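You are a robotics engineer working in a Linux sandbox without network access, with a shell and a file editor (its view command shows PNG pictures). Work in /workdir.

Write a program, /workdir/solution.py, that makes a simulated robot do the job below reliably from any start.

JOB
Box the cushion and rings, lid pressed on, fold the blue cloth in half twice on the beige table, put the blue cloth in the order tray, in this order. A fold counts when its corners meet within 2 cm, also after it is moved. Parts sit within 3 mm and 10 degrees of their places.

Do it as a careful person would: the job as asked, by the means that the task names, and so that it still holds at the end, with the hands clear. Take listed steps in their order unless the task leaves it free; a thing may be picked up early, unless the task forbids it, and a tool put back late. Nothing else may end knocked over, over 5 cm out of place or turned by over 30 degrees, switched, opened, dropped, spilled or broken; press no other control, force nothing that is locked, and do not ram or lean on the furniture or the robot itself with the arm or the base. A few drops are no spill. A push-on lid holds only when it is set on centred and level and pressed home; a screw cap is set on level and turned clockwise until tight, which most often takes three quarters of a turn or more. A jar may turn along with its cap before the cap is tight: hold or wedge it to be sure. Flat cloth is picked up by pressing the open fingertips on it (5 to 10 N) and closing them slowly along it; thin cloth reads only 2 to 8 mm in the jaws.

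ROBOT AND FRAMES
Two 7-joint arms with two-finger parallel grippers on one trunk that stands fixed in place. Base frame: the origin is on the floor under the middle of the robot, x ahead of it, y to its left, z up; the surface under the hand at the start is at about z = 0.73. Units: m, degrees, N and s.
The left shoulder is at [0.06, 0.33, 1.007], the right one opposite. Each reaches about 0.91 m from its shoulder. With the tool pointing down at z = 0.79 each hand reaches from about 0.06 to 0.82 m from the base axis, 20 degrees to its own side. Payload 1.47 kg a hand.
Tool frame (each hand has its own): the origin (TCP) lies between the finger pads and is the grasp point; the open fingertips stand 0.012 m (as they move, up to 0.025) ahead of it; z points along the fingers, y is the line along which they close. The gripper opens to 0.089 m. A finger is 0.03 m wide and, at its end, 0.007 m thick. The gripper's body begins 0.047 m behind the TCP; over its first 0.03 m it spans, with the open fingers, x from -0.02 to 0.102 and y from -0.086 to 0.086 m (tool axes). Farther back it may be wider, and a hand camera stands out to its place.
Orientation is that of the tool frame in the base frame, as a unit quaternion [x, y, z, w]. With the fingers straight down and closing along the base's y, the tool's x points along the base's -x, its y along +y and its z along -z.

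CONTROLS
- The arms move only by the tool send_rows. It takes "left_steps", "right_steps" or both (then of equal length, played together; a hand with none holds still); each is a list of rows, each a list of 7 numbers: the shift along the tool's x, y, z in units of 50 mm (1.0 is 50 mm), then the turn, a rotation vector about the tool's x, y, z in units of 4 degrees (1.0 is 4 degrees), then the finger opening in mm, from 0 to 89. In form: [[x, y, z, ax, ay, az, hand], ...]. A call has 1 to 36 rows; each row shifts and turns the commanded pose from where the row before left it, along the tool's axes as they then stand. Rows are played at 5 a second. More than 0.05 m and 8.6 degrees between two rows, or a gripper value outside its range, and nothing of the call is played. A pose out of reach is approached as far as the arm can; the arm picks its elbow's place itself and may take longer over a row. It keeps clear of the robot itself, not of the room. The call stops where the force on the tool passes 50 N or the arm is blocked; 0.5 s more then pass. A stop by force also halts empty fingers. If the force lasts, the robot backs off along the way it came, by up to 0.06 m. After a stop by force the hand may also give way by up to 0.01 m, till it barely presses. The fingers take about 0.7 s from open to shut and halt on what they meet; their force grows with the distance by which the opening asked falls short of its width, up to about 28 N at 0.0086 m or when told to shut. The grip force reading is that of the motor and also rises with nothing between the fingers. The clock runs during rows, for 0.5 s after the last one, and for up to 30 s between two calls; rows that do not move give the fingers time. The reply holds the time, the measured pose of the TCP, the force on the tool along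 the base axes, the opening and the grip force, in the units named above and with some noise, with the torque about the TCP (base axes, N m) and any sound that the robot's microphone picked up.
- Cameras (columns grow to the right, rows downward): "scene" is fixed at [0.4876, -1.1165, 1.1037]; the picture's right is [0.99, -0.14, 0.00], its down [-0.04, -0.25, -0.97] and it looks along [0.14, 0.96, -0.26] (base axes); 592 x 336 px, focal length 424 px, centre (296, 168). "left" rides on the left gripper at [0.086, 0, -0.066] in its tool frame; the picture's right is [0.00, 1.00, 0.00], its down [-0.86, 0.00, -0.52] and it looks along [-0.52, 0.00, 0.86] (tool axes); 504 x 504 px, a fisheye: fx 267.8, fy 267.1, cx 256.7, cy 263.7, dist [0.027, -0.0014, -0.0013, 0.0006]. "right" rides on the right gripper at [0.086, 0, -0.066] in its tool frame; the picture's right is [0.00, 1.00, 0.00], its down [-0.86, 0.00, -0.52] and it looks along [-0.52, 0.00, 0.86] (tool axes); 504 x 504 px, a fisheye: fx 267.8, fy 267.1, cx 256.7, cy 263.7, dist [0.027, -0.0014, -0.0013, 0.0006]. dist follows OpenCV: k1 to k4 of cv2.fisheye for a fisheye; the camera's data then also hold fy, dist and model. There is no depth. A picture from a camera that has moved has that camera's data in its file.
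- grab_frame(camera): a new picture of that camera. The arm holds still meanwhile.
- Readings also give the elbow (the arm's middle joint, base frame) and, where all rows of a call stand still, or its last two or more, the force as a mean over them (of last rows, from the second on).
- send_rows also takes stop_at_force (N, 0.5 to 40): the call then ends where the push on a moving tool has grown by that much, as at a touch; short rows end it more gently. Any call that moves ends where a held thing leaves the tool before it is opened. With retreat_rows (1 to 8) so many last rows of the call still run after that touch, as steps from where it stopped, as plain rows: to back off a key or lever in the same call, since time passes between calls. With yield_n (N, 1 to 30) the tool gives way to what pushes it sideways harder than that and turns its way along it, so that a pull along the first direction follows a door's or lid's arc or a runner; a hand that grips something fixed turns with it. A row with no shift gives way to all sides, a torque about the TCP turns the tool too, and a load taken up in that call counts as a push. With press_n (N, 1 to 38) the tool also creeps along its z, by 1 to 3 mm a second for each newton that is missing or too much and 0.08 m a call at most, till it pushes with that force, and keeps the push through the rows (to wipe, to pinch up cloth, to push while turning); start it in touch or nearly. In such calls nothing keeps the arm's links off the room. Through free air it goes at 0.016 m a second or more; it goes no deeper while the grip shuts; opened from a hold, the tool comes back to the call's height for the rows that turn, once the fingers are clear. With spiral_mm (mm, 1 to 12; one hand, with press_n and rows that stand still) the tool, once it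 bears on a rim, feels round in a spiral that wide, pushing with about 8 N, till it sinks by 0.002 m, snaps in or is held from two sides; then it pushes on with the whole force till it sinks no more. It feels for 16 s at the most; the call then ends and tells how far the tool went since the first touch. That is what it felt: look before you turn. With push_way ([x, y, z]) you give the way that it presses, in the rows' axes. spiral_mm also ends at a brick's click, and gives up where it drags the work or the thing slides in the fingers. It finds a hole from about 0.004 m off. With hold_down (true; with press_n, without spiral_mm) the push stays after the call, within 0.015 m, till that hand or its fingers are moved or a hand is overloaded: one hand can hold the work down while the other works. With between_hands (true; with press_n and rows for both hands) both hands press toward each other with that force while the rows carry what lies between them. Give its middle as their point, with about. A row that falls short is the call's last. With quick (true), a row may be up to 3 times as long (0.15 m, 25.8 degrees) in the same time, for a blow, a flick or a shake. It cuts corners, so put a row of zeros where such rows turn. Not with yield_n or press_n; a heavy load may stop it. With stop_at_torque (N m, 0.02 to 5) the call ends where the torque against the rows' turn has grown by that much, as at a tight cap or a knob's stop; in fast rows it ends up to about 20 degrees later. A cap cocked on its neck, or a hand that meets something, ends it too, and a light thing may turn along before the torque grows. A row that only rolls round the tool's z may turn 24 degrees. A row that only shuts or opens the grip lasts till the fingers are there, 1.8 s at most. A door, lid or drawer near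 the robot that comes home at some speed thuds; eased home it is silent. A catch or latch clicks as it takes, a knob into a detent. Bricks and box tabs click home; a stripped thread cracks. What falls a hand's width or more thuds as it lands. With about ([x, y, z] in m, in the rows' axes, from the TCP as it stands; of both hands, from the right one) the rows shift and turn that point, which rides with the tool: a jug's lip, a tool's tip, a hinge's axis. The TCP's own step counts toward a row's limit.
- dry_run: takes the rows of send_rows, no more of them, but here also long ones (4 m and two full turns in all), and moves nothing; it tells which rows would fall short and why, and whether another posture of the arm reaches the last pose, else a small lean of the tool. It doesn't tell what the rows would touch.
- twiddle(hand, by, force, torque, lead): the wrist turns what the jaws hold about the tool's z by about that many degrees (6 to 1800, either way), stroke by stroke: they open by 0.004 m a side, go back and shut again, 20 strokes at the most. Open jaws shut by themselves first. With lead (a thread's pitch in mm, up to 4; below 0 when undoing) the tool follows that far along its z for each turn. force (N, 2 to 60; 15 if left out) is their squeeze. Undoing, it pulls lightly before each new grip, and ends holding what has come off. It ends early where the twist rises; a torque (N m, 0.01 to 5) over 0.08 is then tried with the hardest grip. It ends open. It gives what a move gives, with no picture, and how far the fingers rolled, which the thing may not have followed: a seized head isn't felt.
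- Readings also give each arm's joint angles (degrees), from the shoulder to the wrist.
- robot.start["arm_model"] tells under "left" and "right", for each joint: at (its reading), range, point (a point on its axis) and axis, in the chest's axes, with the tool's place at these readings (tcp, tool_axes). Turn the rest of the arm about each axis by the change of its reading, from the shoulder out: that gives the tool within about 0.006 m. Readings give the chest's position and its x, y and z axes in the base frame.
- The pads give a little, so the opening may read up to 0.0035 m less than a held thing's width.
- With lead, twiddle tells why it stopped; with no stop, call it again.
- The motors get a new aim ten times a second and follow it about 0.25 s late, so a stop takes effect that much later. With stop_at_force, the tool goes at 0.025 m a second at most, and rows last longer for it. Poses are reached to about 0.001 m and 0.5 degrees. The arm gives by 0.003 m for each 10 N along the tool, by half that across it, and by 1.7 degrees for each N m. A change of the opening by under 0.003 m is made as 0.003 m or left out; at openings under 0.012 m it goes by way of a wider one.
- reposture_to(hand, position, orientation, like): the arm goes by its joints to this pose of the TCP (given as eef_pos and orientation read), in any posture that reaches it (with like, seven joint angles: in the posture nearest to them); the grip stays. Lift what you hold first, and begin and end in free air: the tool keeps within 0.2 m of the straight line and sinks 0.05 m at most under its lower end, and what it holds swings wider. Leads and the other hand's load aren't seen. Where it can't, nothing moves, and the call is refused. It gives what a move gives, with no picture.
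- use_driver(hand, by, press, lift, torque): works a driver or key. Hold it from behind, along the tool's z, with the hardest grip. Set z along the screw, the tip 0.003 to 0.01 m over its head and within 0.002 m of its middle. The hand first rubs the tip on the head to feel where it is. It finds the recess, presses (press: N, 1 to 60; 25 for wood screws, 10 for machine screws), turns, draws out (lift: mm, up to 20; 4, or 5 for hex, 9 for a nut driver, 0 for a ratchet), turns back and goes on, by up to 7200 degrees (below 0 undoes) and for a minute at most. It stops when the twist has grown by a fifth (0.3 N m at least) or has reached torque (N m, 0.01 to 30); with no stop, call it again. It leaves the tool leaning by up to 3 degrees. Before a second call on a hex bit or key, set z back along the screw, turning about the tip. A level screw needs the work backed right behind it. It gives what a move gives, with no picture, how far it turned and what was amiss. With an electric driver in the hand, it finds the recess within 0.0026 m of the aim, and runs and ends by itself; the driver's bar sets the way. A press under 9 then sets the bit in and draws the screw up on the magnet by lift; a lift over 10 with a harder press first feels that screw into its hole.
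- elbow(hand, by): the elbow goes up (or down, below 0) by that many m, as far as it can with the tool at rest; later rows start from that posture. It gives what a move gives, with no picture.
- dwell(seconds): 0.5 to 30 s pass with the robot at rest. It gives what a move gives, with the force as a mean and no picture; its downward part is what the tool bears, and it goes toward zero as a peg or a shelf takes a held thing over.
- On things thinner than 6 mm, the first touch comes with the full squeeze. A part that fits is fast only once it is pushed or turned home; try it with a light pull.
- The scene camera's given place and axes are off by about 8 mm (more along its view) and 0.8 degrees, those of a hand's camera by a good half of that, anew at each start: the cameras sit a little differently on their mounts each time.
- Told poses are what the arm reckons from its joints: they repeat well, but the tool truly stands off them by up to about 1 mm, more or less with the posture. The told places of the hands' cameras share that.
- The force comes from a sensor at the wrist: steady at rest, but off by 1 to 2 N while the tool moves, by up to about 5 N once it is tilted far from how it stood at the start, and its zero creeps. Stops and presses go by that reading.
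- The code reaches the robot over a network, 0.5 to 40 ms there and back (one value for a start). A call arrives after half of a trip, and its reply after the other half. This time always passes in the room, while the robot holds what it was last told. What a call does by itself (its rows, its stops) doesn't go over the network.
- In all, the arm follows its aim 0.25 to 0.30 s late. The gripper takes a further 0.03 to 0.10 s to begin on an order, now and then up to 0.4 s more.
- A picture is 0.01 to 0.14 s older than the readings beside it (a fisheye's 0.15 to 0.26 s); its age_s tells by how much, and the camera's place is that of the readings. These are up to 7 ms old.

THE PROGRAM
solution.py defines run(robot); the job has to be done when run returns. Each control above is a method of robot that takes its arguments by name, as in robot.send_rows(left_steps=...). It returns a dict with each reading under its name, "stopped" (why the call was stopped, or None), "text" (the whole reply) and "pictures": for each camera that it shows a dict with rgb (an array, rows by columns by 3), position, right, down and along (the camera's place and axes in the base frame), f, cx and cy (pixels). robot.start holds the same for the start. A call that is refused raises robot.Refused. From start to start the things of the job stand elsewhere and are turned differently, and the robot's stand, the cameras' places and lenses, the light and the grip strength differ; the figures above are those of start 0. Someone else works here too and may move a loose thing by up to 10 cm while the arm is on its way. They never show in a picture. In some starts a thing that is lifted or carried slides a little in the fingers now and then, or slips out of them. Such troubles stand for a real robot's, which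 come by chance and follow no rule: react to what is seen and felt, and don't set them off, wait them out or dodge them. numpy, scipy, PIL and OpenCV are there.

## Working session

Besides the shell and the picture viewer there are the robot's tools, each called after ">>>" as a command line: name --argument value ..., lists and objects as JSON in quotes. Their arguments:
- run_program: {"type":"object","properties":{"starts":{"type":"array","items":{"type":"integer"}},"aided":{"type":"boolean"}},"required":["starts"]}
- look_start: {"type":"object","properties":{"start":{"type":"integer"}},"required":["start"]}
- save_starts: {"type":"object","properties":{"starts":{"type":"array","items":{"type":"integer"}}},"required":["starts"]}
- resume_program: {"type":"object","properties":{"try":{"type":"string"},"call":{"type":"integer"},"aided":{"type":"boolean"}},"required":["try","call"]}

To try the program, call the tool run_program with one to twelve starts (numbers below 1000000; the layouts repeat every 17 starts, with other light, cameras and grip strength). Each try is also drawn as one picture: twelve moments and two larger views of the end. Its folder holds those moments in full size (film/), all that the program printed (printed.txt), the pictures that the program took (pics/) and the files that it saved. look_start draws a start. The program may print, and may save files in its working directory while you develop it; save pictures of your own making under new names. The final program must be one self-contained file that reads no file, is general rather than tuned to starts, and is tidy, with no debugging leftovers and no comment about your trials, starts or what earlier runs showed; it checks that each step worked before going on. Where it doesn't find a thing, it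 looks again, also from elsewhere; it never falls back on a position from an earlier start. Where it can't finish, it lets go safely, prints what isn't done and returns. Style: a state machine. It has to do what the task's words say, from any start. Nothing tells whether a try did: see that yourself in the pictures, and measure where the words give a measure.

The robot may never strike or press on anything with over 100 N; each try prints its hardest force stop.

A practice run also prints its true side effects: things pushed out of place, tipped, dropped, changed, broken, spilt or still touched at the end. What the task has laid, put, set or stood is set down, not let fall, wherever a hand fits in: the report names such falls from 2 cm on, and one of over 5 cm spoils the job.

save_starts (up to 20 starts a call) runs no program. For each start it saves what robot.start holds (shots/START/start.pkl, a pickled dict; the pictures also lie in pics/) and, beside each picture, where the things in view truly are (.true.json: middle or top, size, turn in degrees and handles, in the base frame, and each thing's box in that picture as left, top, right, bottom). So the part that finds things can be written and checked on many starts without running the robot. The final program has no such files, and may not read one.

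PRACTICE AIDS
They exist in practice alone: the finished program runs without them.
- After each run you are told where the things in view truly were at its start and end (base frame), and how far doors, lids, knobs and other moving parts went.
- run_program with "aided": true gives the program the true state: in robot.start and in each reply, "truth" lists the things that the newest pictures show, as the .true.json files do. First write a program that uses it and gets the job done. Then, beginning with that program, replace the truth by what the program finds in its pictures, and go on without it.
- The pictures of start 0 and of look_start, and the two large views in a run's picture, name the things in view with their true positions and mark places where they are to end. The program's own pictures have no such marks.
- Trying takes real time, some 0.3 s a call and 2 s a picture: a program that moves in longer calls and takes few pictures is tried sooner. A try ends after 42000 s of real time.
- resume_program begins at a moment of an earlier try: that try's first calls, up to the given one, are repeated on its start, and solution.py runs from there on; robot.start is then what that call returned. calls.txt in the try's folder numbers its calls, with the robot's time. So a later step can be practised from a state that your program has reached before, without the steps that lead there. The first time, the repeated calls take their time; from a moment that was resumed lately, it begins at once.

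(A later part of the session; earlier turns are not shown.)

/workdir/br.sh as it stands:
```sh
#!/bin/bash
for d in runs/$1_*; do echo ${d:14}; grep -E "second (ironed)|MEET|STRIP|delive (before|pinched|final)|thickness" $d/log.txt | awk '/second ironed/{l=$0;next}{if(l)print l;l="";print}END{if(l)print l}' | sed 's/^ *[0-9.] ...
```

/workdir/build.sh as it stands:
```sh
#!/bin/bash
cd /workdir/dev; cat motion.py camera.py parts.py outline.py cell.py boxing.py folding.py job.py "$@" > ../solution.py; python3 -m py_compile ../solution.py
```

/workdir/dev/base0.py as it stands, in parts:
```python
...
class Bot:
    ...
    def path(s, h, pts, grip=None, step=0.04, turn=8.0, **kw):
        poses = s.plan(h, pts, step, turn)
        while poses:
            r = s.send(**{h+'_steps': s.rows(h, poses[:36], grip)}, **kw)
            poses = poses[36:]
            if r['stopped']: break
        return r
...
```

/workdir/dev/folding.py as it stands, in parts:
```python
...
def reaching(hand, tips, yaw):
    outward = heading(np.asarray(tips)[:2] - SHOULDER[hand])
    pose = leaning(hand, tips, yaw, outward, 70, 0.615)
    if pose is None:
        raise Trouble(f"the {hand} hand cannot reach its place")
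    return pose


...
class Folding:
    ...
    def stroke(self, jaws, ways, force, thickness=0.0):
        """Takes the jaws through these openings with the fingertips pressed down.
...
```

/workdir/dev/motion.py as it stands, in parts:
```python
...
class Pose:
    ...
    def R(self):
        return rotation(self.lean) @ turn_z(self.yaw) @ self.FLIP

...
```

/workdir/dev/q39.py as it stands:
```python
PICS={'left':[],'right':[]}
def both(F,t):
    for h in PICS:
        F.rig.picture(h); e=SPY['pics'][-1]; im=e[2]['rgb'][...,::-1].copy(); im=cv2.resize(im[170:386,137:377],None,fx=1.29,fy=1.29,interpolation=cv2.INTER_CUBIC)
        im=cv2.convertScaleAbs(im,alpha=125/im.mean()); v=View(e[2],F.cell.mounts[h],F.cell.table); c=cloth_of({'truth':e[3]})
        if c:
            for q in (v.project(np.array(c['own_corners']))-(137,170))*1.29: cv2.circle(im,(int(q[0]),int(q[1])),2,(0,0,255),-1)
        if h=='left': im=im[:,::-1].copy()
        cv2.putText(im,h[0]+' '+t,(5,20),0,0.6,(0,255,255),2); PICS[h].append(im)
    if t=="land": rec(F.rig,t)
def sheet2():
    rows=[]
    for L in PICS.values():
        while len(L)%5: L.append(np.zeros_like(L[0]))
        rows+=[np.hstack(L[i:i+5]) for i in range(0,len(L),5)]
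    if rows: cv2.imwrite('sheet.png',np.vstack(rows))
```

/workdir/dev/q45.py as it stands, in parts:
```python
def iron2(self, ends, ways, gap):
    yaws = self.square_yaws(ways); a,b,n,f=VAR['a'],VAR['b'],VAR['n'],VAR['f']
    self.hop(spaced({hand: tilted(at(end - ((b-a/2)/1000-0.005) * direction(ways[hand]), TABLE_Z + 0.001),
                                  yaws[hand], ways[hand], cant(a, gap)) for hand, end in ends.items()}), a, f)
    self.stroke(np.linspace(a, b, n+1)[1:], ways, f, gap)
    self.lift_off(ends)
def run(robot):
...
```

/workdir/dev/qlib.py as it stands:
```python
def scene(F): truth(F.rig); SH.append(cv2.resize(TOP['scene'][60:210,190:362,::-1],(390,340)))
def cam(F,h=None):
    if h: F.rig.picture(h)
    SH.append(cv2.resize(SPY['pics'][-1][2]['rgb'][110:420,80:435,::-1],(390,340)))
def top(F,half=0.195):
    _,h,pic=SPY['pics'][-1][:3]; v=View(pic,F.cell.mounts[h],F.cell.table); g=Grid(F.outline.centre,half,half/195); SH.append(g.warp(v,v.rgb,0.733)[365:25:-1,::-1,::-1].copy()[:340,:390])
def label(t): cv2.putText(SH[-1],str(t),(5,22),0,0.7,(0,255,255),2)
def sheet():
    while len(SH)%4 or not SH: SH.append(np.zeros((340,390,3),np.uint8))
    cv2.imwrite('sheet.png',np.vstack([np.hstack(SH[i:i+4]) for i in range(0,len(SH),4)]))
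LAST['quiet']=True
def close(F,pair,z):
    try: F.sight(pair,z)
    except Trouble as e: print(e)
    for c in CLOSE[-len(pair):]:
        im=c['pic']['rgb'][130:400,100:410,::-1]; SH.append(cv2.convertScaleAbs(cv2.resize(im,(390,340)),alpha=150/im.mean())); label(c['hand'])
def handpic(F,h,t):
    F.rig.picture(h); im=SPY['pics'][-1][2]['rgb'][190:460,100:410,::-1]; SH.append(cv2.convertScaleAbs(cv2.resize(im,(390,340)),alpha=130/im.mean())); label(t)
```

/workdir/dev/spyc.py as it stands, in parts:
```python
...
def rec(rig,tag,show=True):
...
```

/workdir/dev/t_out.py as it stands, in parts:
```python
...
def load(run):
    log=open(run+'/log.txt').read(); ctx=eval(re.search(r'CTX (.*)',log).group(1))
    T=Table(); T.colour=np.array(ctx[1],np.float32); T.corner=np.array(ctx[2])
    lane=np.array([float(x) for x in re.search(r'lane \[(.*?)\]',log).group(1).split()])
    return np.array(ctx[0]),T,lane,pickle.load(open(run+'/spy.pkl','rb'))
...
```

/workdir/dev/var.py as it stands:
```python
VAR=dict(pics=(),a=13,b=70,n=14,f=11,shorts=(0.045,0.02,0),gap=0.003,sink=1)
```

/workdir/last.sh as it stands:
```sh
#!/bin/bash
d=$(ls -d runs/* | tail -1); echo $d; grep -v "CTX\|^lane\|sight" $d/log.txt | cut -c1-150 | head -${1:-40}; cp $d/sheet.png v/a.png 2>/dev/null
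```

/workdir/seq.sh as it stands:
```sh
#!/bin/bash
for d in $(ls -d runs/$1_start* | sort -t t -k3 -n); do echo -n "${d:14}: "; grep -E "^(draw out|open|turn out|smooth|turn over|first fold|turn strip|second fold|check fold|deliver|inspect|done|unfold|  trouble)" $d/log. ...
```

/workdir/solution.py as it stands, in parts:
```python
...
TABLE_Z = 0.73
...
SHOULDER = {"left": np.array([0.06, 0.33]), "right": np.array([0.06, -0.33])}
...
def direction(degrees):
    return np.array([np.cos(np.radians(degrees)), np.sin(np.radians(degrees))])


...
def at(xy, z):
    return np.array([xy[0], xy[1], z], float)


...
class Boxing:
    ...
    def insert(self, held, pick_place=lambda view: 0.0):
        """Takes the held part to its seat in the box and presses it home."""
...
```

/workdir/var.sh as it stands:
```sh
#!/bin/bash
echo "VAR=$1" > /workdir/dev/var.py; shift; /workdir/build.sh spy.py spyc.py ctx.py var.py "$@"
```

```bash
cd /workdir; ./last.sh
```

```text
runs/144_start147
drop   Rb0,0 t-13,-13 Lb0,0 t6,5 => 29,4,3 59,3,7
touch  Rb1,-1 t0,0 Lb0,0 t0,0  | w14 F8.3 M0.02 z3.8,0.9 | w13 F9.5 M-0.12 z1.2,4.1
stroke Rb-17,3 t-24,2 Lb-10,1 t-19,-2  | w73 F6.5 M-0.02 z-3.2,-5.6 | w73 F8.7 M0.01 z-4.2,-1.4
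 431.7 send {'stopped in row 2 (left hand)': 'the held thing left the tool; the commanded pose is now the measured one'} stopped in row 2 (left hand):
lift_o Rb-3,0 t-4,-1 Lb-5,0 t4,2 => 20,3,6 59,2,5
touch  Rb0,0 t0,0 Lb0,0 t-1,0  | w13 F8.1 M0.03 z3.7,0.8 | w13 F9.2 M-0.09 z1.7,4.5
stroke Rb-17,2 t-16,2 Lb-16,-1 t-21,-2  | w73 F6.7 M-0.02 z-3.4,-5.9 | w73 F7.3 M-0.01 z-3.5,-1.0
lift_o Rb-3,0 t-8,-1 Lb-1,1 t-38,3 => 16,2,9 16,3,9
touch  Rb0,0 t0,-1 Lb0,1 t1,0  | w13 F8.0 M0.03 z3.3,0.5 | w13 F8.9 M-0.09 z1.7,4.5
stroke Rb-10,0 t-10,3 Lb-12,-2 t-13,-2  | w73 F8.0 M-0.11 z-3.3,-6.3 | w72 F7.5 M-0.03 z-3.4,-1.1
 457.9 send {'stopped in row 2 (right hand)': 'the held thing left the tool; the commanded pose is now the measured one'} stopped in row 2 (right hand
lift_o Rb-6,-1 t-13,0 Lb-3,3 t-3,3 => 9,5,11 16,2,11
touch  Rb0,0 t0,0 Lb1,1 t1,1  | w62 F4.4 M0.12 z7.5,0.1 | w62 F3.4 M-0.15 z1.6,9.4
touch  Rb0,0 t0,0 Lb0,0 t0,0  | w63 F7.5 M0.22 z6.0,-1.1 | w63 F5.5 M-0.18 z-1.5,6.0
touch  Rb0,0 t0,-1 Lb0,0 t1,0  | w64 F10.9 M0.35 z4.1,-2.5 | w64 F14.1 M0.24 z-4.8,3.6
touch  Rb0,0 t0,0 Lb-4,-1 t-5,-1  | w70 F4.1 M0.11 z8.1,0.3 | w71 F3.8 M-0.16 z0.2,8.0
touch  Rb0,0 t0,0 Lb0,0 t0,0  | w72 F7.7 M0.32 z6.0,-1.2 | w72 F7.6 M-0.33 z-0.9,6.3
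touch  Rb0,0 t0,0 Lb1,0 t1,0  | w72 F10.8 M0.40 z4.1,-2.5 | w73 F11.5 M-0.38 z-2.5,4.0
touch  Rb0,-1 t-1,0 Lb-4,-1 t-4,-1  | w78 F4.2 M0.14 z7.9,0.4 | w78 F4.3 M-0.17 z0.6,8.5
touch  Rb0,0 t0,0 Lb0,0 t0,0  | w79 F7.4 M0.29 z6.2,-0.9 | w79 F7.5 M-0.28 z-0.9,6.2
touch  Rb0,0 t1,-1 Lb0,0 t1,0  | w80 F11.7 M0.41 z3.8,-2.3 | w80 F10.9 M-0.44 z-2.3,4.2
END 244
```

View /workdir/v/a.png

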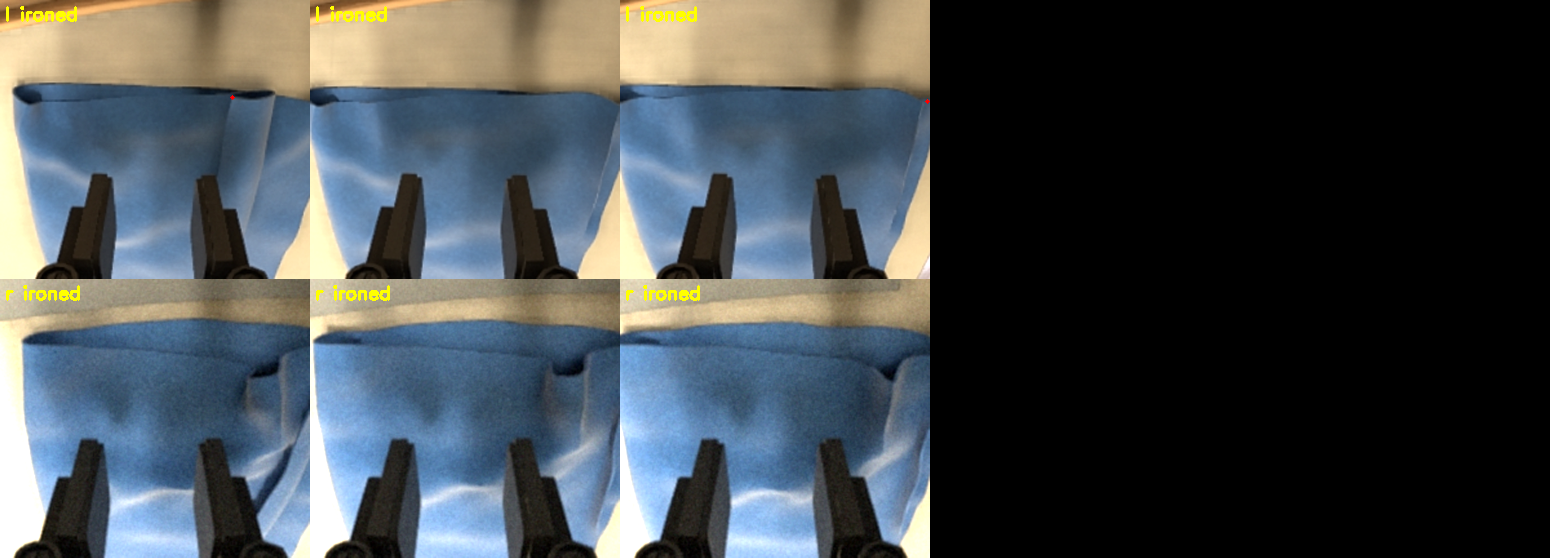

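```bash
cd /workdir; python3 - <<'E'
s=open('dev/q45.py').read()
s=s.replace("    self.stroke(np.linspace(a, b, n+1)[1:], ways, f, gap)\n","    s0=self.rig.send\n    if not VAR.get('press'): self.rig.send=lambda r,**k:s0(r)\n    self.stroke(np.linspace(a, b, n+1)[1:], ways, f, gap); self.rig.send=s0\n")
open('dev/q45.py','w').write(s)
E
./var.sh "dict(pics=(),a=22,b=89,n=20,f=3.5,shorts=(0.04,0,-0.01),gap=0.003)" qlib.py q39.py q44.py q45.py
```

```text
(no output)
```

>>> resume_program --try "139_start147" --call 242 --aided true

```text
start 147: the program ran to its end; ended at 463 s after 45 calls; force stops 0; side effects: none; picture: runs/145_start147/film.png
truly, at the start (base frame, m): ring box middle [0.493, 0.01, 0.738], turned 90.0 degrees; ring cushion middle [0.314, -0.353, 0.748], turned -90.0 degrees; copper ring middle [0.429, -0.248, 0.75], turned -112.0 degrees; copper ring middle [0.591, -0.12, 0.741], turned 145.0 degrees; copper ring middle [0.471, -0.173, 0.75], turned 156.0 degrees; ring box lid middle [0.306, -0.172, 0.752], turned 80.0 degrees; blue cloth middle [0.404, 0.126, 0.746], its own corners [[0.448, 0.034, 0.731], [0.415, 0.13, 0.731], [0.313, 0.252, 0.731], [0.457, 0.09, 0.731]], 27% lying open; beige table top [0.646, 0.102, 0.73], turned 90.0 degrees; order tray top [0.433, 0.381, 0.734], turned -98.0 degrees; grey work board middle [0.419, -0.211, 0.737], turned -87.0 degrees; order tray middle [0.433, 0.381, 0.744], turned -98.0 degrees
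truly, at the end (base frame, m): ring box middle [0.63, -0.28, 0.738], turned 0.0 degrees; ring box lid middle [0.63, -0.28, 0.762], turned 0.0 degrees; blue cloth middle [0.397, 0.071, 0.733], its own corners [[0.313, 0.221, 0.734], [0.329, -0.09, 0.731], [0.343, -0.085, 0.742], [0.326, 0.225, 0.746]], 51% lying open; beige table top [0.646, 0.102, 0.73], turned 90.0 degrees; grey work board middle [0.42, -0.216, 0.737], turned -87.0 degrees; order tray middle [0.433, 0.381, 0.744], turned -98.0 degrees
```

```bash
cd /workdir; ./last.sh
```

```text
runs/145_start147
drop   Rb0,0 t-13,-13 Lb0,0 t6,5 => 29,4,3 59,3,7
touch  Rb0,0 t0,0 Lb0,0 t1,0  | w22 F4.0 M-0.00 z5.2,2.3 | w22 F3.8 M-0.04 z2.9,5.8
stroke Rb1,-2 t-3,1 Lb-6,-1 t-32,-1  | w89 F3.7 M0.12 z5.1,2.2 | w89 F3.3 M-0.17 z2.3,4.9
lift_o Rb-1,0 t-3,-2 Lb1,1 t-11,1 => 23,5,7 22,3,14
touch  Rb0,0 t0,0 Lb1,1 t1,0  | w22 F4.0 M0.04 z5.3,2.5 | w22 F5.0 M-0.07 z2.5,5.5
stroke Rb-2,-2 t-8,-3 Lb-8,0 t-22,1  | w89 F2.5 M0.06 z4.9,2.2 | w89 F3.5 M-0.08 z2.2,5.2
lift_o Rb-1,0 t-1,0 Lb-1,-1 t4,0 => 17,4,10 13,4,12
touch  Rb1,0 t1,1 Lb0,0 t0,-1  | w22 F2.7 M0.03 z5.6,2.7 | w22 F3.4 M-0.10 z2.9,6.0
stroke Rb0,0 t-3,1 Lb0,0 t0,0  | w89 F2.8 M0.08 z5.0,2.5 | w89 F3.8 M-0.17 z2.4,5.5
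lift_o Rb-1,0 t-1,-1 Lb-1,-1 t-1,0 => 14,5,11 13,4,12
END 152
```

```bash
cd /workdir; sed -n 36,48p dev/spyc.py | cut -c1-250; cat > fs2.py <<'E'
import pickle,glob,sys,numpy as np
for n in sys.argv[1:]:
    E=[];E0=[];lost=0;G=[]
    for d in sorted(glob.glob(f'runs/{n}_*')):
        try: R=[r for r in pickle.load(open(d+'/rec.pkl','rb')) if r['state']=='second_fold']
        except Exception: continue
        idx=[i for i,r in enumerate(R) if r['tag']=='before']+[len(R)]
        for a,b in zip(idx,idx[1:]):
            S=R[a:b]; I=[r for r in S if r['tag']=='ironed']
            if not I: continue
            P=I[0]['pairs']; l1,l2,l3,l4=P[0][0],P[0][1],P[1][1],P[2][1]
            f=lambda C:np.array([(C[l3]+C[l4]-C[l1]-C[l2])/2,(C[l4]-C[l3])-(S[0]['C'][l4]-S[0]['C'][l3])*(-1,1,0)])*1000
            e=f(I[-1]['C'])
            if abs(e).max()<90: E.append(e); E0.append(f((I[-2] if len(I)>1 else I[-1])['C']))
            else: lost+=1
    for nm,E in (('pre ',E0),('last',E)):
        E=np.array(E); m=np.median(E,0); D=np.linalg.norm((E-m)[...,:2],axis=2)
        print(n,nm,len(E),'lost',lost,'med',m.round().astype(int).tolist(),'mad',(1.48*np.median(abs(E-m),0))[:,:2].round().astype(int).tolist(),'mean<7: %.2f <12: %.2f'%((D[:,0]<7).mean(),(D[:,0]<12).mean()))
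E
python3 fs2.py 097 099 105 121 129 132 137 139
```

```text
        elif st=='second_fold':
            r=sorted(o[:2],key=lambda i:C[i,2]); LAST['order']=[r[0],r[1]]+sorted(o[2:],key=lambda i:(i-r[0])%2)
        if st!='first_fold': LAST['pairs']=[(LAST['order'][0],k) for k in LAST['order'][1:]]
    P=LAST['pairs']; Rz=turn_z(0 if tag in('before','pinched') else 45-LAST.get('yaw',45)) if st=='deliver' else np.eye(3)
    m=' '.join(','.join(map(str,mm(Rz@(C[b]-C[a])))) for a,b in P)
    if st!='deliver': m+=' slid '+' '.join(','.join(map(str,mm((C-LAST['C0'])[a,:2]))) for a in sorted({a for a,b in P}))
    if st!='first_fold' and (tag in('ironed','let_go') or st=='deliver'): m+=f" XY {mm(max(np.linalg.norm((a-b)[:2]) for a in C for b in C))} 3D {mm(max(np.linalg.norm(a-b) for a in C for b in C))}"
    REC.append(dict(t=rig.reading['time'],state=st,tag=tag,C=C,pairs=P,tips={h:rig.pose(h).p+0.025*rig.pose(h).R[:,2] for h in SHOULDER}))
    if show: print(f"{rig.reading['time']:6.1f}   {st[:6]} {tag:8} {m}")
def _state(n):
    f=getattr(Folding,n)
    def g(self):
        LAST['state']=n; LAST['ey']=0
097 pre  7 lost 5 med [[-9, 4, 14], [9, -2, 11]] mad [[4, 4], [10, 7]] mean<7: 0.43 <12: 0.71
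097 last 7 lost 5 med [[-9, 2, 12], [9, -3, 10]] mad [[4, 5], [10, 7]] mean<7: 0.43 <12: 0.71
099 pre  12 lost 0 med [[-4, 2, 9], [9, 0, 6]] mad [[5, 8], [8, 5]] mean<7: 0.50 <12: 0.75
099 last 12 lost 0 med [[-3, 1, 8], [9, 0, 6]] mad [[4, 7], [8, 6]] mean<7: 0.58 <12: 0.75
105 pre  13 lost 1 med [[-3, 10, 11], [8, 5, 3]] mad [[7, 6], [9, 7]] mean<7: 0.38 <12: 0.92
105 last 13 lost 1 med [[-2, 10, 11], [9, 5, 1]] mad [[11, 6], [9, 7]] mean<7: 0.31 <12: 1.00
121 pre  13 lost 1 med [[0, 2, 13], [11, 2, 8]] mad [[4, 4], [13, 4]] mean<7: 0.62 <12: 0.77
121 last 13 lost 1 med [[-2, -1, 12], [9, -3, 9]] mad [[7, 5], [10, 9]] mean<7: 0.54 <12: 0.77
129 pre  17 lost 1 med [[6, -4, 13], [8, -3, 0]] mad [[6, 5], [4, 6]] mean<7: 0.71 <12: 0.82
129 last 17 lost 1 med [[5, -6, 10], [7, -3, 0]] mad [[4, 7], [6, 6]] mean<7: 0.65 <12: 0.82
132 pre  17 lost 2 med [[-5, -1, 8], [15, 0, 6]] mad [[11, 10], [6, 3]] mean<7: 0.35 <12: 0.53
132 last 17 lost 2 med [[-6, -3, 8], [14, -1, 5]] mad [[13, 11], [7, 3]] mean<7: 0.18 <12: 0.47
137 pre  10 lost 1 med [[9, -7, 9], [11, -1, 2]] mad [[10, 6], [3, 4]] mean<7: 0.30 <12: 0.60
137 last 10 lost 1 med [[8, -8, 9], [11, -1, 1]] mad [[10, 4], [3, 6]] mean<7: 0.30 <12: 0.70
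139 pre  11 lost 0 med [[2, 7, 8], [15, -1, 9]] mad [[8, 9], [9, 13]] mean<7: 0.45 <12: 0.55
139 last 11 lost 0 med [[-1, 4, 7], [13, -4, 8]] mad [[9, 6], [12, 10]] mean<7: 0.55 <12: 0.64
```

```bash
cd /workdir; for n in 129 132 137 139; do echo == $n $(grep -c "12, 25" $(ls -d runs/${n}_* | head -1)/solution.py); grep -h "MEET" runs/${n}_start*/log.txt | awk '{printf "%s%s %s/%s; ", $2,substr($3,1,1),$5,$7}'; echo; done; ./seq.sh 139 | cut -c1-700
```

```text
== 129 0

== 132 0
rT 15>13/21>13; lT 20>18/21>18; rF 27>25/29>25; rF 24>25/32>27; lT 30>26/34>26; rF 35>34/38>38; rF 33>32/33>32; rF 23>24/26>24; rF 27>27/30>32; rF 37>38/38>38; rF 16>15/24>15; rF 27>28/27>28; rT 10>9/15>9; lT 11>11/12>11; rT 13>11/24>11; lT 16>12/22>13; rT 24>23/24>23; rT 14>10/25>10; lF 30>31/31>33; rT 11>12/13>12; lT 13>13/13>13; 
== 137 0
rF 27>27/30>30; rT 20>21/23>21; lF 22>23/25>23; rF 32>33/32>33; rF 30>31/30>31; rT 21>20/27>20; lF 18>19/20>19; rT 16>17/17>17; lF 31>30/32>31; rT 14>12/22>12; lF 18>19/22>19; rF 17>16/18>16; rF 29>29/35>35; 
== 139 1
rT 9>9/17>9; lF 22>22/25>22; rF 25>25/26>25; rF 99>96/99>96; rT 16>28/21>30; lF 23>24/25>24; rT 13>13/25>13; lT 12>13/23>13; rT 13>12/14>12; lT 10>9/11>9; rF 24>33/29>33; rF 31>32/31>32; rF 21>22/28>25; 
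142: D o o s F1 t F2 C DL i ! D o o F1 t F2 C ! D o o O s T s F1 t F2 ! ! 
143: D o o O s T F1 D o o O s F1 D o o O s T F1 D o D o D o D o ! 
144: ! D o o D o D o o D o O s T s T F1 D o D o o o o D o ! 
145: D o D o o o o O s F1 D o o O F1 t F2 D o o O s T F1 ! 
146: D o o O F1 t F2 C ! D o D o D o o o o s T s T s F1 t F2 ! 
147: D o o O F1 D o o O F1 t F2 C DL i ! D ! D o D o D o D o D o D o ! 
148: D ! D ! D ! D ! D ! D ! D ! D ! D ! D ! D ! D ! D ! D ! D ! D ! D ! D ! D ! D ! D ! D ! D ! D ! D ! D ! D ! D ! D ! D ! D ! D ! D ! D ! D ! D ! D ! D ! ! 
149: D o D o o O s T s F1 t F2 C DL i done 
150: ! ! ! ! D o o ! o s T s F1 t F2 C DL i done 
151: ! D o o O s F1 t F2 C ! D o o F1 D o o s T s T F1 D o o ! 
152: ! ! ! D o o F1 t F2 C ! D o D o D ! D o D o D o D ! D o D o o O s F1 ! 
153: D o o D o o O s F1 t F2 C ! D o D o D o D o D o D o D o o ! 
```

```bash
cd /workdir; cat rs.py | cut -c1-220; for s in 147 153 152 143; do echo $s; grep -E "pinch l|trouble|s: draw" runs/139_start$s/log.txt | tail -32 | sed 's/ *[0-9.]* pinch l //; s/mm [0-9]*N//; s/ s: draw out/D/' | tr '\n' ' ' | cut -c1-600; echo; done; python3 rs.py 139_start147 139_start153 139_start152 139_start143
```

```text
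import sys,re,cv2,numpy as np
rows=[]
for s in sys.argv[1:]:
    L=open(f'runs/{s}/log.txt').read().split('\n'); i=next(i for i,l in enumerate(L) if l.startswith('first fold')); i=next(j for j in range(i,len(L)) if L[j].startswith('draw out'))
    k=max(j for j in range(i) if re.search(r'top\d+',L[j])); ns=[int(m) for l in L[k:] for m in re.findall(r'top(\d+)',l)][:8]
    ims=[cv2.resize(cv2.imread(f'runs/{s}/top{n:02d}.png'),(234,216)) for n in ns]; ims+=[np.zeros_like(ims[0])]*(8-len(ims)); rows.append(np.hstack(ims))
    print(s,[' '.join(l.split()[:4]) for l in L[i:] if ' pinch ' in l][:8])
cv2.imwrite('v/a.png',np.vstack(rows))
147
2.4 l@[342, 236] lean 1 cant 1 2.4 r 2.4mm 28N l@[381, -61] lean 0 cant 0 r@[649, -59] lean 1 cant -1 10.1 r 2.4mm 27N 2.4 l@[351, -38] lean 0 cant -0 2.4 r 3.6mm 3N l@[387, -58] lean 1 cant -0 r@[655, -65] lean 1 cant -1 8.9 r 3.6mm 4N 3.6 r 3.1mm 29N 3.6   trouble: the cloth's corners no longer meet 1.2 l@[476, 337] lean 1 cant 0 1.9 l@[476, 337] lean 0 cant 0   trouble: stopped in row 28 (left hand): the held thing left the tool; the commanded pose is now the measured one 1.7 l@[671, -85] lean 10 cant -0 1.9 l@[671, -85] lean 9 cant 0 1.7 l@[452, 105] lean 0 cant -0 3.1 l@[452, 105] lean 0 

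153
2.0 l@[329, 162] lean 1 cant 1 2.7 l@[449, -140] lean 0 cant 0 2.4 r 2.4mm 28N l@[394, -86] lean 0 cant -0 r@[648, -122] lean 1 cant -0 2.7 r 2.0mm 28N 10.5 r 3.7mm 3N   trouble: the cloth's corners do not meet 1.7 l@[341, -61] lean 0 cant 0 2.4 l@[341, -61] lean 0 cant 0 0.0 l@[536, -17] lean 0 cant 0 1.7 l@[536, -17] lean 0 cant -0 3.7 l@[536, -17] lean 0 cant 0 0.7 l@[509, -13] lean 0 cant -0 5.1 l@[509, -13] lean 1 cant 1 0.0 l@[490, -30] lean 1 cant -1 3.1 l@[490, -30] lean 0 cant -0 2.0 l@[521, -2] lean 0 cant -0 1.4 l@[531, 0] lean 1 cant -1 2.7 l@[531, 0] lean 0 cant -0 1.4 l@[506, -25

152
  trouble: stopped in row 8 (right hand): the held thing left the tool; the commanded pose is now the measured one   trouble: stopped in row 15 (right hand): the held thing left the tool; the commanded pose is now the measured one   trouble: stopped in row 18 (right hand): the held thing left the tool; the commanded pose is now the measured one 2.5 l@[328, 236] lean 0 cant -0 3.2 r 4.0mm 2N 3.6 r 5.0mm 14N   trouble: the cloth's corners do not meet 2.2 l@[335, 81] lean 0 cant -0 2.2 l@[552, 143] lean 0 cant 0 2.2 l@[532, 164] lean 0 cant -0   trouble: the cloth is not between the fingers 2.5 l

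143
2.4 l@[431, 335] lean 0 cant -0 2.0 r 2.4mm 28N l@[418, 253] lean 0 cant 0 r@[382, -12] lean 0 cant 0 3.6 r 2.8mm 8N l@[344, 256] lean 4 cant 4 r@[343, 7] lean 4 cant -4 3.2 r 2.0mm 28N 2.0 l@[334, 57] lean 0 cant 0 2.4 r 2.0mm 28N l@[381, 16] lean 0 cant -0 r@[643, 5] lean 1 cant -0 2.8 r 2.4mm 8N 2.4 l@[360, 87] lean 0 cant 0 2.4 r 2.4mm 28N l@[377, 7] lean 0 cant -0 r@[637, 1] lean 1 cant -1 2.8 r 3.2mm 28N l@[349, 255] lean 4 cant 4 r@[337, 8] lean 4 cant -4 2.0 r 3.6mm 3N 1.6 l@[330, 1] lean 0 cant 0 3.6 l@[330, 1] lean 0 cant -0 9.6 l@[523, 136] lean 0 cant -0 2.0 l@[506, 146] lean 1 can

139_start147 ['491.5 pinch l 2.4mm', '521.9 pinch r 2.4mm', '558.5 pinch r 2.4mm', '611.9 pinch l 2.4mm', '655.8 pinch l 8.9mm', '779.9 pinch l 3.6mm', '911.9 pinch l 3.6mm', '970.4 pinch l 1.2mm']
139_start153 ['835.6 pinch l 1.7mm', '846.7 pinch l 2.4mm', '885.4 pinch l 0.0mm', '895.5 pinch l 1.7mm', '911.4 pinch l 3.7mm', '955.4 pinch l 0.7mm', '970.0 pinch l 5.1mm', '1009.4 pinch l 0.0mm']
139_start152 ['698.7 pinch l 2.2mm', '735.7 pinch l 2.2mm', '779.7 pinch l 2.2mm', '840.7 pinch l 2.5mm', '880.7 pinch l 4.0mm', '921.0 pinch l 1.4mm', '935.3 pinch l 3.6mm', '981.7 pinch l 0.0mm']
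139_start143 ['572.5 pinch l 2.0mm', '604.6 pinch r 2.4mm', '639.7 pinch r 2.0mm', '694.0 pinch l 2.4mm', '778.6 pinch l 2.8mm', '861.7 pinch l 2.4mm', '889.6 pinch r 4.0mm', '922.6 pinch r 2.4mm']
```

View /workdir/v/a.png

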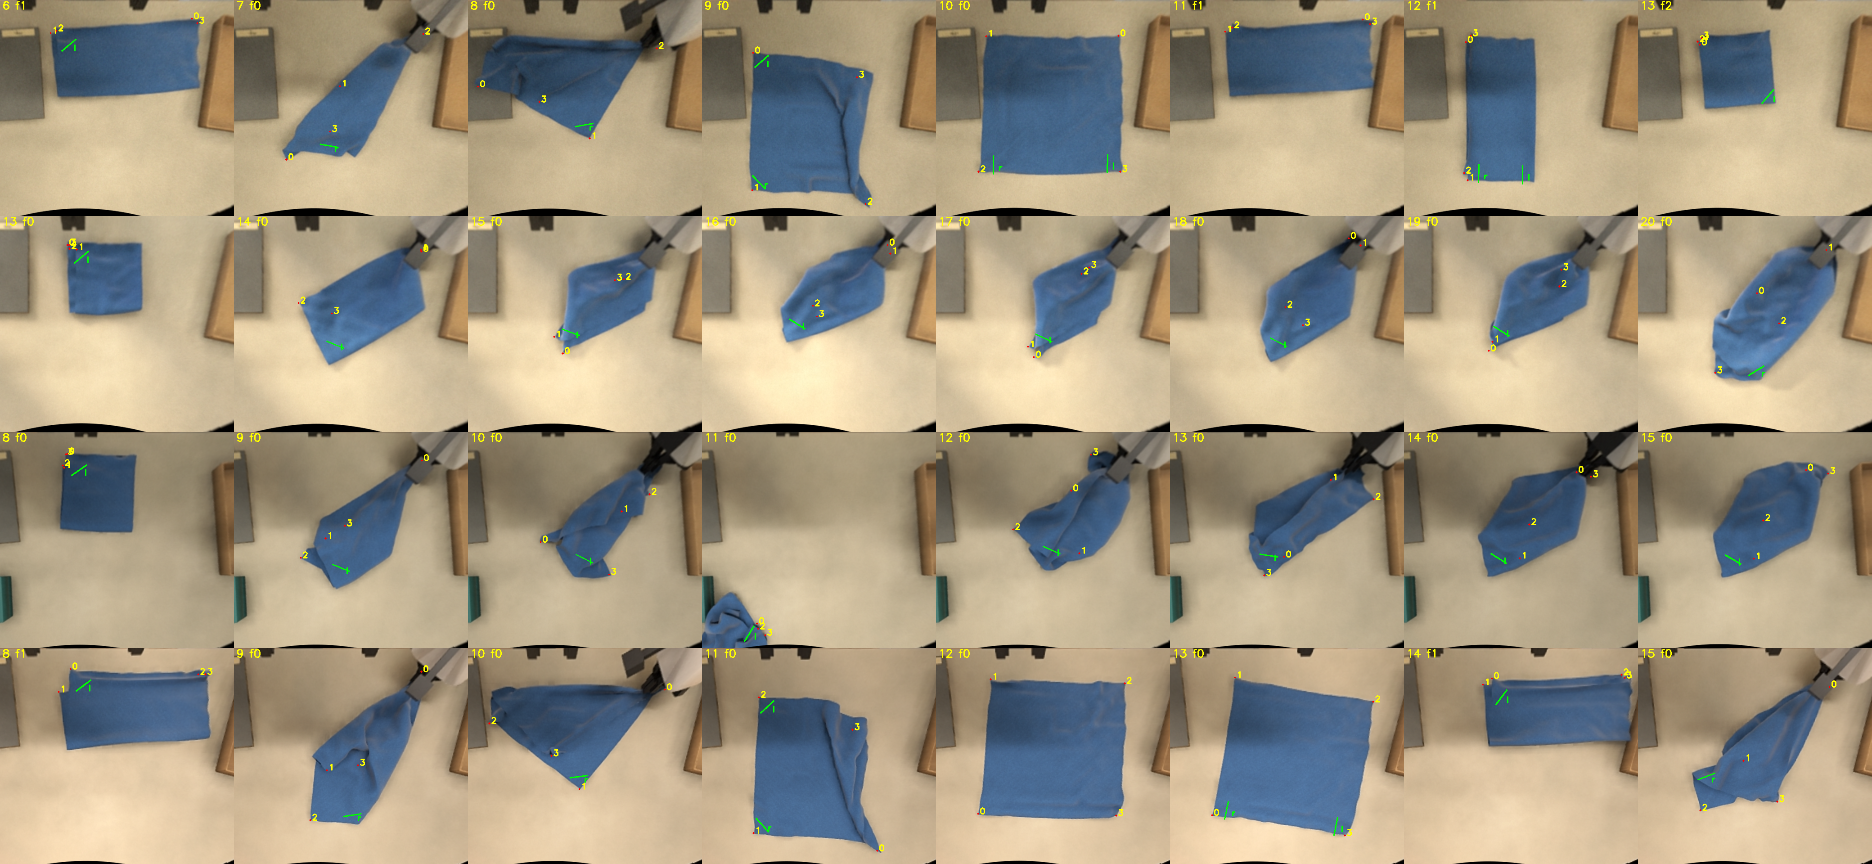

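```bash
cd /workdir; cat > vf.py <<'E'
import re,glob,sys,numpy as np
rows=[]
for n in sys.argv[1:]:
  for d in sorted(glob.glob(f'runs/{n}_*')):
    L=open(d+'/log.txt').read().split('\n')
    for i,l in enumerate(L):
        if 'MEET' in l:
            t=next(x for x in L[i::-1] if 'thickness' in x); th=re.findall(r'-?\d+\.\d',t); w=l.split()
            P=np.array([[int(v) for v in p.split(',')] for p in w[7:11]])
            rows.append((P.max(0).sum(),f"{d[-3:]} {w[1]}{w[2][0]} XY {w[4]:6} max {P.max(0)} min {P.min(0)} th {' '.join(th)}"))
for s,r in sorted(rows): print(s,r)
E
python3 vf.py 132 137 139; grep -n "def outer_corner" -A22 dev/outline.py
```

```text
10 125 lT XY 11>11  max [10  0] min [ 0 -4] th 4.4 4.8
10 150 lT XY 10>9   max [8 2] min [ 0 -5] th 4.4 4.7
14 125 rT XY 10>9   max [9 5] min [1 0] th 4.5 4.8
14 150 rT XY 13>12  max [11  3] min [0 1] th 4.2 4.7
17 129 lT XY 13>13  max [14  3] min [ 1 -1] th 4.3 4.7
17 129 rT XY 14>10  max [8 9] min [ 2 -1] th 3.8 4.5
18 126 rT XY 13>11  max [ 7 11] min [-2  1] th 3.8 4.7
18 142 rT XY 9>9    max [ 8 10] min [1 2] th 4.2 5.0
18 149 lT XY 12>13  max [11  7] min [ 1 -4] th 4.3 4.7
19 118 rT XY 15>13  max [ 9 10] min [-3  2] th 4.1 4.8
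19 126 lT XY 16>12  max [10  9] min [ 0 -3] th 4.1 4.5
20 129 rT XY 11>12  max [10 10] min [1 2] th 3.9 4.5
20 140 rT XY 14>12  max [ 7 13] min [0 3] th 4.0 4.9
22 118 lT XY 20>18  max [14  8] min [-1 -1] th 4.2 4.7
23 136 lF XY 18>19  max [22  1] min [ 2 -2] th 3.7 4.9
23 149 rT XY 13>13  max [ 8 15] min [-3  4] th 3.9 4.6
24 147 rT XY 16>28  max [15  9] min [-11 -14] th 3.9 4.5
27 142 lF XY 22>22  max [ 8 19] min [ 0 -3] th 2.2 4.1
28 123 rF XY 16>15  max [12 16] min [0 1] th 3.3 4.7
28 128 rT XY 24>23  max [15 13] min [-3  0] th 3.5 4.4
28 140 lF XY 18>19  max [20  8] min [1 0] th 3.4 4.6
29 136 rT XY 21>20  max [22  7] min [2 2] th 3.5 4.5
30 138 rT XY 16>17  max [17 13] min [1 5] th 4.5 4.6
30 140 rF XY 17>16  max [10 20] min [2 4] th 3.0 4.5
31 124 rF XY 27>28  max [26  5] min [-2  0] th 3.0 4.1
32 121 rF XY 23>24  max [ 8 24] min [1 1] th 3.3 4.4
32 153 rF XY 21>22  max [13 19] min [ 4 -2] th 3.4 4.6
33 119 rF XY 27>25  max [ 9 24] min [1 1] th 3.3 4.3
33 122 rF XY 27>27  max [ 7 26] min [ 1 -1] th 2.7 4.1
34 133 rT XY 20>21  max [18 16] min [0 2] th 3.9 4.9
35 147 lF XY 23>24  max [16 19] min [-3 -5] th 3.6 4.6
38 129 lF XY 30>31  max [28 10] min [ 0 -3] th 3.4 4.7
40 132 rF XY 27>27  max [23 17] min [1 1] th -2.3 -2.7
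41 141 rF XY 29>29  max [26 15] min [ 3 -1] th 2.5 4.6
42 133 lF XY 22>23  max [24 18] min [3 5] th 3.6 5.1
42 142 rF XY 25>25  max [23 19] min [0 1] th 3.9 5.2
44 151 rF XY 24>33  max [35  9] min [1 3] th 3.1 4.3
44 152 rF XY 31>32  max [31 13] min [-1  3] th 2.4 4.0
46 134 rF XY 32>33  max [27 19] min [ 1 -1] th 1.9 4.3
46 138 lF XY 31>30  max [29 17] min [4 1] th 3.2 4.7
47 119 lT XY 30>26  max [22 25] min [-2  1] th 4.6 5.3
48 119 rF XY 24>25  max [25 23] min [1 0] th 3.2 5.0
48 121 rF XY 33>32  max [33 15] min [1 2] th 2.1 3.6
51 135 rF XY 30>31  max [28 23] min [0 2] th 1.3 3.9
52 120 rF XY 35>34  max [21 31] min [0 0] th 2.6 4.0
59 122 rF XY 37>38  max [24 35] min [-2  5] th 2.7 4.2
149 146 rF XY 99>96  max [82 67] min [2 5] th 2.9 3.4
141:def outer_corner(view, guess, outward, z):
142-    """The corner of the right angle that just encloses the corners of all layers; None if they do not show."""
143-    mask, axes, steps = corner_patch(view, guess, outward, z)
144-    points = steps[np.argwhere(mask)]
145-    points = points[points.min(1) > -0.035]
146-    return guess + points.max(0) @ axes if len(points) else None
147-
148-
149-def close_corner(view, guess, outward, z):
150-    """Where two edges of the cloth meet near a guess, in a view from close by; None if they do not show."""
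151-    mask, axes, steps = corner_patch(view, guess, outward, z)
152-    cell, cells = steps[1] - steps[0], np.argwhere(mask)
153-    tip = cells[np.argmax(cells.sum(1))] if len(cells) else np.zeros(2, int)
154-    if tip.min() < 0.04 / cell or tip.max() > len(steps) - 4:
155-        return None
156-    slopes, offsets = [], []
157-    for image, end in ((mask, tip[1]), (mask.T, tip[0])):
158-        along = np.arange(max(0, end - round(0.055 / cell)), end - round(0.008 / cell))
159-        edge = len(steps) - 0.5 - np.argmax(image[::-1, along], axis=0)
160-        slope = theilslopes(edge, along)[0]
161-        offset = np.median(edge - slope * along)
162-        if abs(slope) > 0.4 or np.median(np.abs(edge - slope * along - offset)) > 0.002 / cell:
163-            return None
```

```bash
cd /workdir; for n in 132 137; do ./br.sh $n | grep -E -B3 -A2 "delive before" | grep -E "second|before|final" | cut -c1-70; done; cat dev/q42.py; grep -n "SHOULDER =\|PARK =" -A1 dev/*.py | grep -v "_v[0-9]" | head; grep -n "def in_reach" -A6 dev/motion.py
```

```text
second ironed -8,4,6 -10,-1,16 3,-6,20 XY 15 3D 21
delive before -8,3,5 -13,-2,10 -3,-6,16 XY 13 3D 17
delive final -1,5,8 -2,0,9 14,-7,14 XY 20 3D 21
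second ironed 6,-2,1 20,1,23 6,20,2 XY 24 3D 32
delive before 6,-2,1 26,5,20 5,20,3 XY 26 3D 33
delive final 0,-4,0 24,-5,18 6,20,2 XY 30 3D 34
second ironed -9,4,2 -8,6,4 0,1,14 XY 10 3D 15
delive before -8,3,2 -8,5,4 0,0,14 XY 9 3D 15
delive final -10,1,2 -9,5,3 -2,0,9 XY 10 3D 11
second ironed -9,4,5 -8,8,16 -1,13,20 XY 13 3D 24
delive before -9,4,4 -8,7,15 -1,12,19 XY 12 3D 22
delive final -7,6,6 -2,15,15 6,11,17 XY 16 3D 22
second ironed -1,4,0 -13,20,1 -7,4,9 XY 24 3D 24
delive before -2,4,0 -18,15,2 -8,4,8 XY 23 3D 24
delive final -7,6,2 -15,18,4 -4,8,6 XY 23 3D 24
second ironed 0,-1,2 -6,-1,2 4,-11,22 XY 14 3D 25
delive before 0,-2,2 -6,-4,3 3,-11,15 XY 11 3D 19
delive final 4,0,0 3,-1,2 26,-15,10 XY 30 3D 31
second ironed -1,-8,0 -9,-7,0 -5,-9,8 XY 11 3D 13
delive before -1,-7,0 -9,-7,0 -6,-8,8 XY 11 3D 13
delive final -7,-1,0 -13,-2,0 -4,-4,7 XY 13 3D 13
second ironed -17,-11,9 -14,-10,16 -4,-15,14 XY 20 3D 23
delive before -17,-11,8 -14,-9,15 -3,-13,12 XY 20 3D 22
delive final -21,-6,11 -16,2,18 -6,-4,12 XY 22 3D 25
second ironed 7,4,14 7,-2,17 20,-7,16 XY 21 3D 27
delive before 5,2,13 5,-2,15 19,-6,12 XY 20 3D 23
delive final 7,2,7 7,-1,10 18,0,9 XY 18 3D 20
second ironed -2,1,2 -3,5,11 12,8,9 XY 16 3D 17
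delive before -3,0,2 -4,4,8 13,7,8 XY 17 3D 18
delive final 2,6,3 4,6,10 29,12,7 XY 31 3D 32
second ironed -5,4,1 -2,-6,5 5,-6,18 XY 14 3D 22
delive before -6,5,1 -2,-7,3 3,-5,13 XY 13 3D 18
delive final -2,8,5 2,2,8 16,7,12 XY 18 3D 22
def run(robot):
    job=restore(robot); F=job.folding; rig=F.rig
    try:
        F.outline=F.observe(); F.first_fold(); print(F.size_up()); F.turn_strip(); print(F.size_up())
        dr,ir,hop=F.drop,F.iron,F.hop
        F.drop=lambda:(both(F,'land'),dr(),both(F,'drop')); F.iron=lambda *a:(ir(*a),both(F,'iron'))
        F.second_fold(); print(F.size_up())
    except Trouble as e: print('TROUBLE',e)
    finally: sheet2(); finish()
dev/cell.py:9:    PARK = {"left": Pose((0.40, 0.34, 1.03), 180), "right": Pose((0.42, -0.33, 1.03), 180)}
dev/cell.py-10-
--
dev/motion.py:17:SHOULDER = {"left": np.array([0.06, 0.33]), "right": np.array([0.06, -0.33])}
dev/motion.py-18-
101:def in_reach(hand, pose, farthest=0.635):
102-    """Whether the wrist would be neither too near the shoulder nor too far from it."""
103-    along = pose.R[:, 2]
104-    wrist = pose.p - 0.247 * along - at(SHOULDER[hand], SHOULDER_Z)
105-    wrist -= 0.076 * unit(wrist - (wrist @ along) * along)
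106-    return 0.108 < np.linalg.norm(wrist) < farthest
107-
```

```bash
cd /workdir; for n in 097 099 105 121 129 132 137; do echo $n $(grep -h -A1 'self.fold({"left"' $(ls -d runs/${n}_* | head -1)/solution.py | tr '\n' ' ' | grep -o "2, *(.*))" | head -1); done; cp dev/folding.py dev/folding_v15.py; cat ed.py; python3 - <<'E'
import sys; sys.path.insert(0,'/workdir')
import subprocess; subprocess.run('./build.sh')
exec(open('solution.py').read())
for lane in ((0.33,-0.083),(0.38,-0.083),(0.33,0.018),(0.38,0.0),(0.38,0.114),(0.33,0.165)):
    lane=np.array(lane); end=lane+(0.01,0.13); ahead=direction(140); out=[]
    for run in (0.475,0.44,0.41,0.38):
        p=end-run*ahead
        try: l=np.degrees(np.linalg.norm(reaching('left',at(p,TABLE_Z+0.43),140).lean)).round()
        except Trouble: l=None
        out.append((round(np.linalg.norm(p-SHOULDER['left']),3),l))
    print(lane,out)
E
grep -h "find_lane lane" runs/1[0-3]*/log.txt | awk '{print $4,$5}' | sort -k2 -n | uniq | head -8 | tr '\n' ' '
```

```text
097 2, (0, 0.006))
099 2, (0, 0.006))
105
121 2, (0.003, -0.003))
129 2, (-0.005, -0.003))
132 2, (-0.012, 0.0))
137 2, (0.002, -0.003))
class Ed:
    def __init__(s,p): s.p='/workdir/dev/'+p; s.s=open(s.p).read()
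    def sub(s,a,b):
        assert s.s.count(a)==1,(s.s.count(a),a); s.s=s.s.replace(a,b)
    def block(s,start,end,new):
        assert s.s.count(start)==1,(s.s.count(start),start)
        i=s.s.index(start); j=s.s.index(end,i) if end else len(s.s); s.s=s.s[:i]+new+s.s[j:]
    def save(s): open(s.p,'w').write(s.s)
[ 0.33  -0.083] [(np.float64(0.872), None), (np.float64(0.837), np.float64(58.0)), (np.float64(0.807), np.float64(50.0)), (np.float64(0.777), np.float64(44.0))]
[ 0.38  -0.083] [(np.float64(0.91), None), (np.float64(0.875), None), (np.float64(0.845), np.float64(60.0)), (np.float64(0.815), np.float64(52.0))]
[0.33  0.018] [(np.float64(0.807), np.float64(50.0)), (np.float64(0.773), np.float64(42.0)), (np.float64(0.743), np.float64(38.0)), (np.float64(0.713), np.float64(32.0))]
[0.38 0.  ] [(np.float64(0.858), np.float64(66.0)), (np.float64(0.823), np.float64(54.0)), (np.float64(0.794), np.float64(48.0)), (np.float64(0.764), np.float64(42.0))]
[0.38  0.114] [(np.float64(0.797), np.float64(48.0)), (np.float64(0.762), np.float64(40.0)), (np.float64(0.733), np.float64(36.0)), (np.float64(0.703), np.float64(30.0))]
[0.33  0.165] [(np.float64(0.728), np.float64(34.0)), (np.float64(0.694), np.float64(28.0)), (np.float64(0.665), np.float64(24.0)), (np.float64(0.636), np.float64(20.0))]
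[0.33 0.016] [0.33 0.018] [0.33 0.021] [0.33 0.057] [0.33 0.059] [0.332 0.059] [0.33 0.061] [0.331 0.061] 
```

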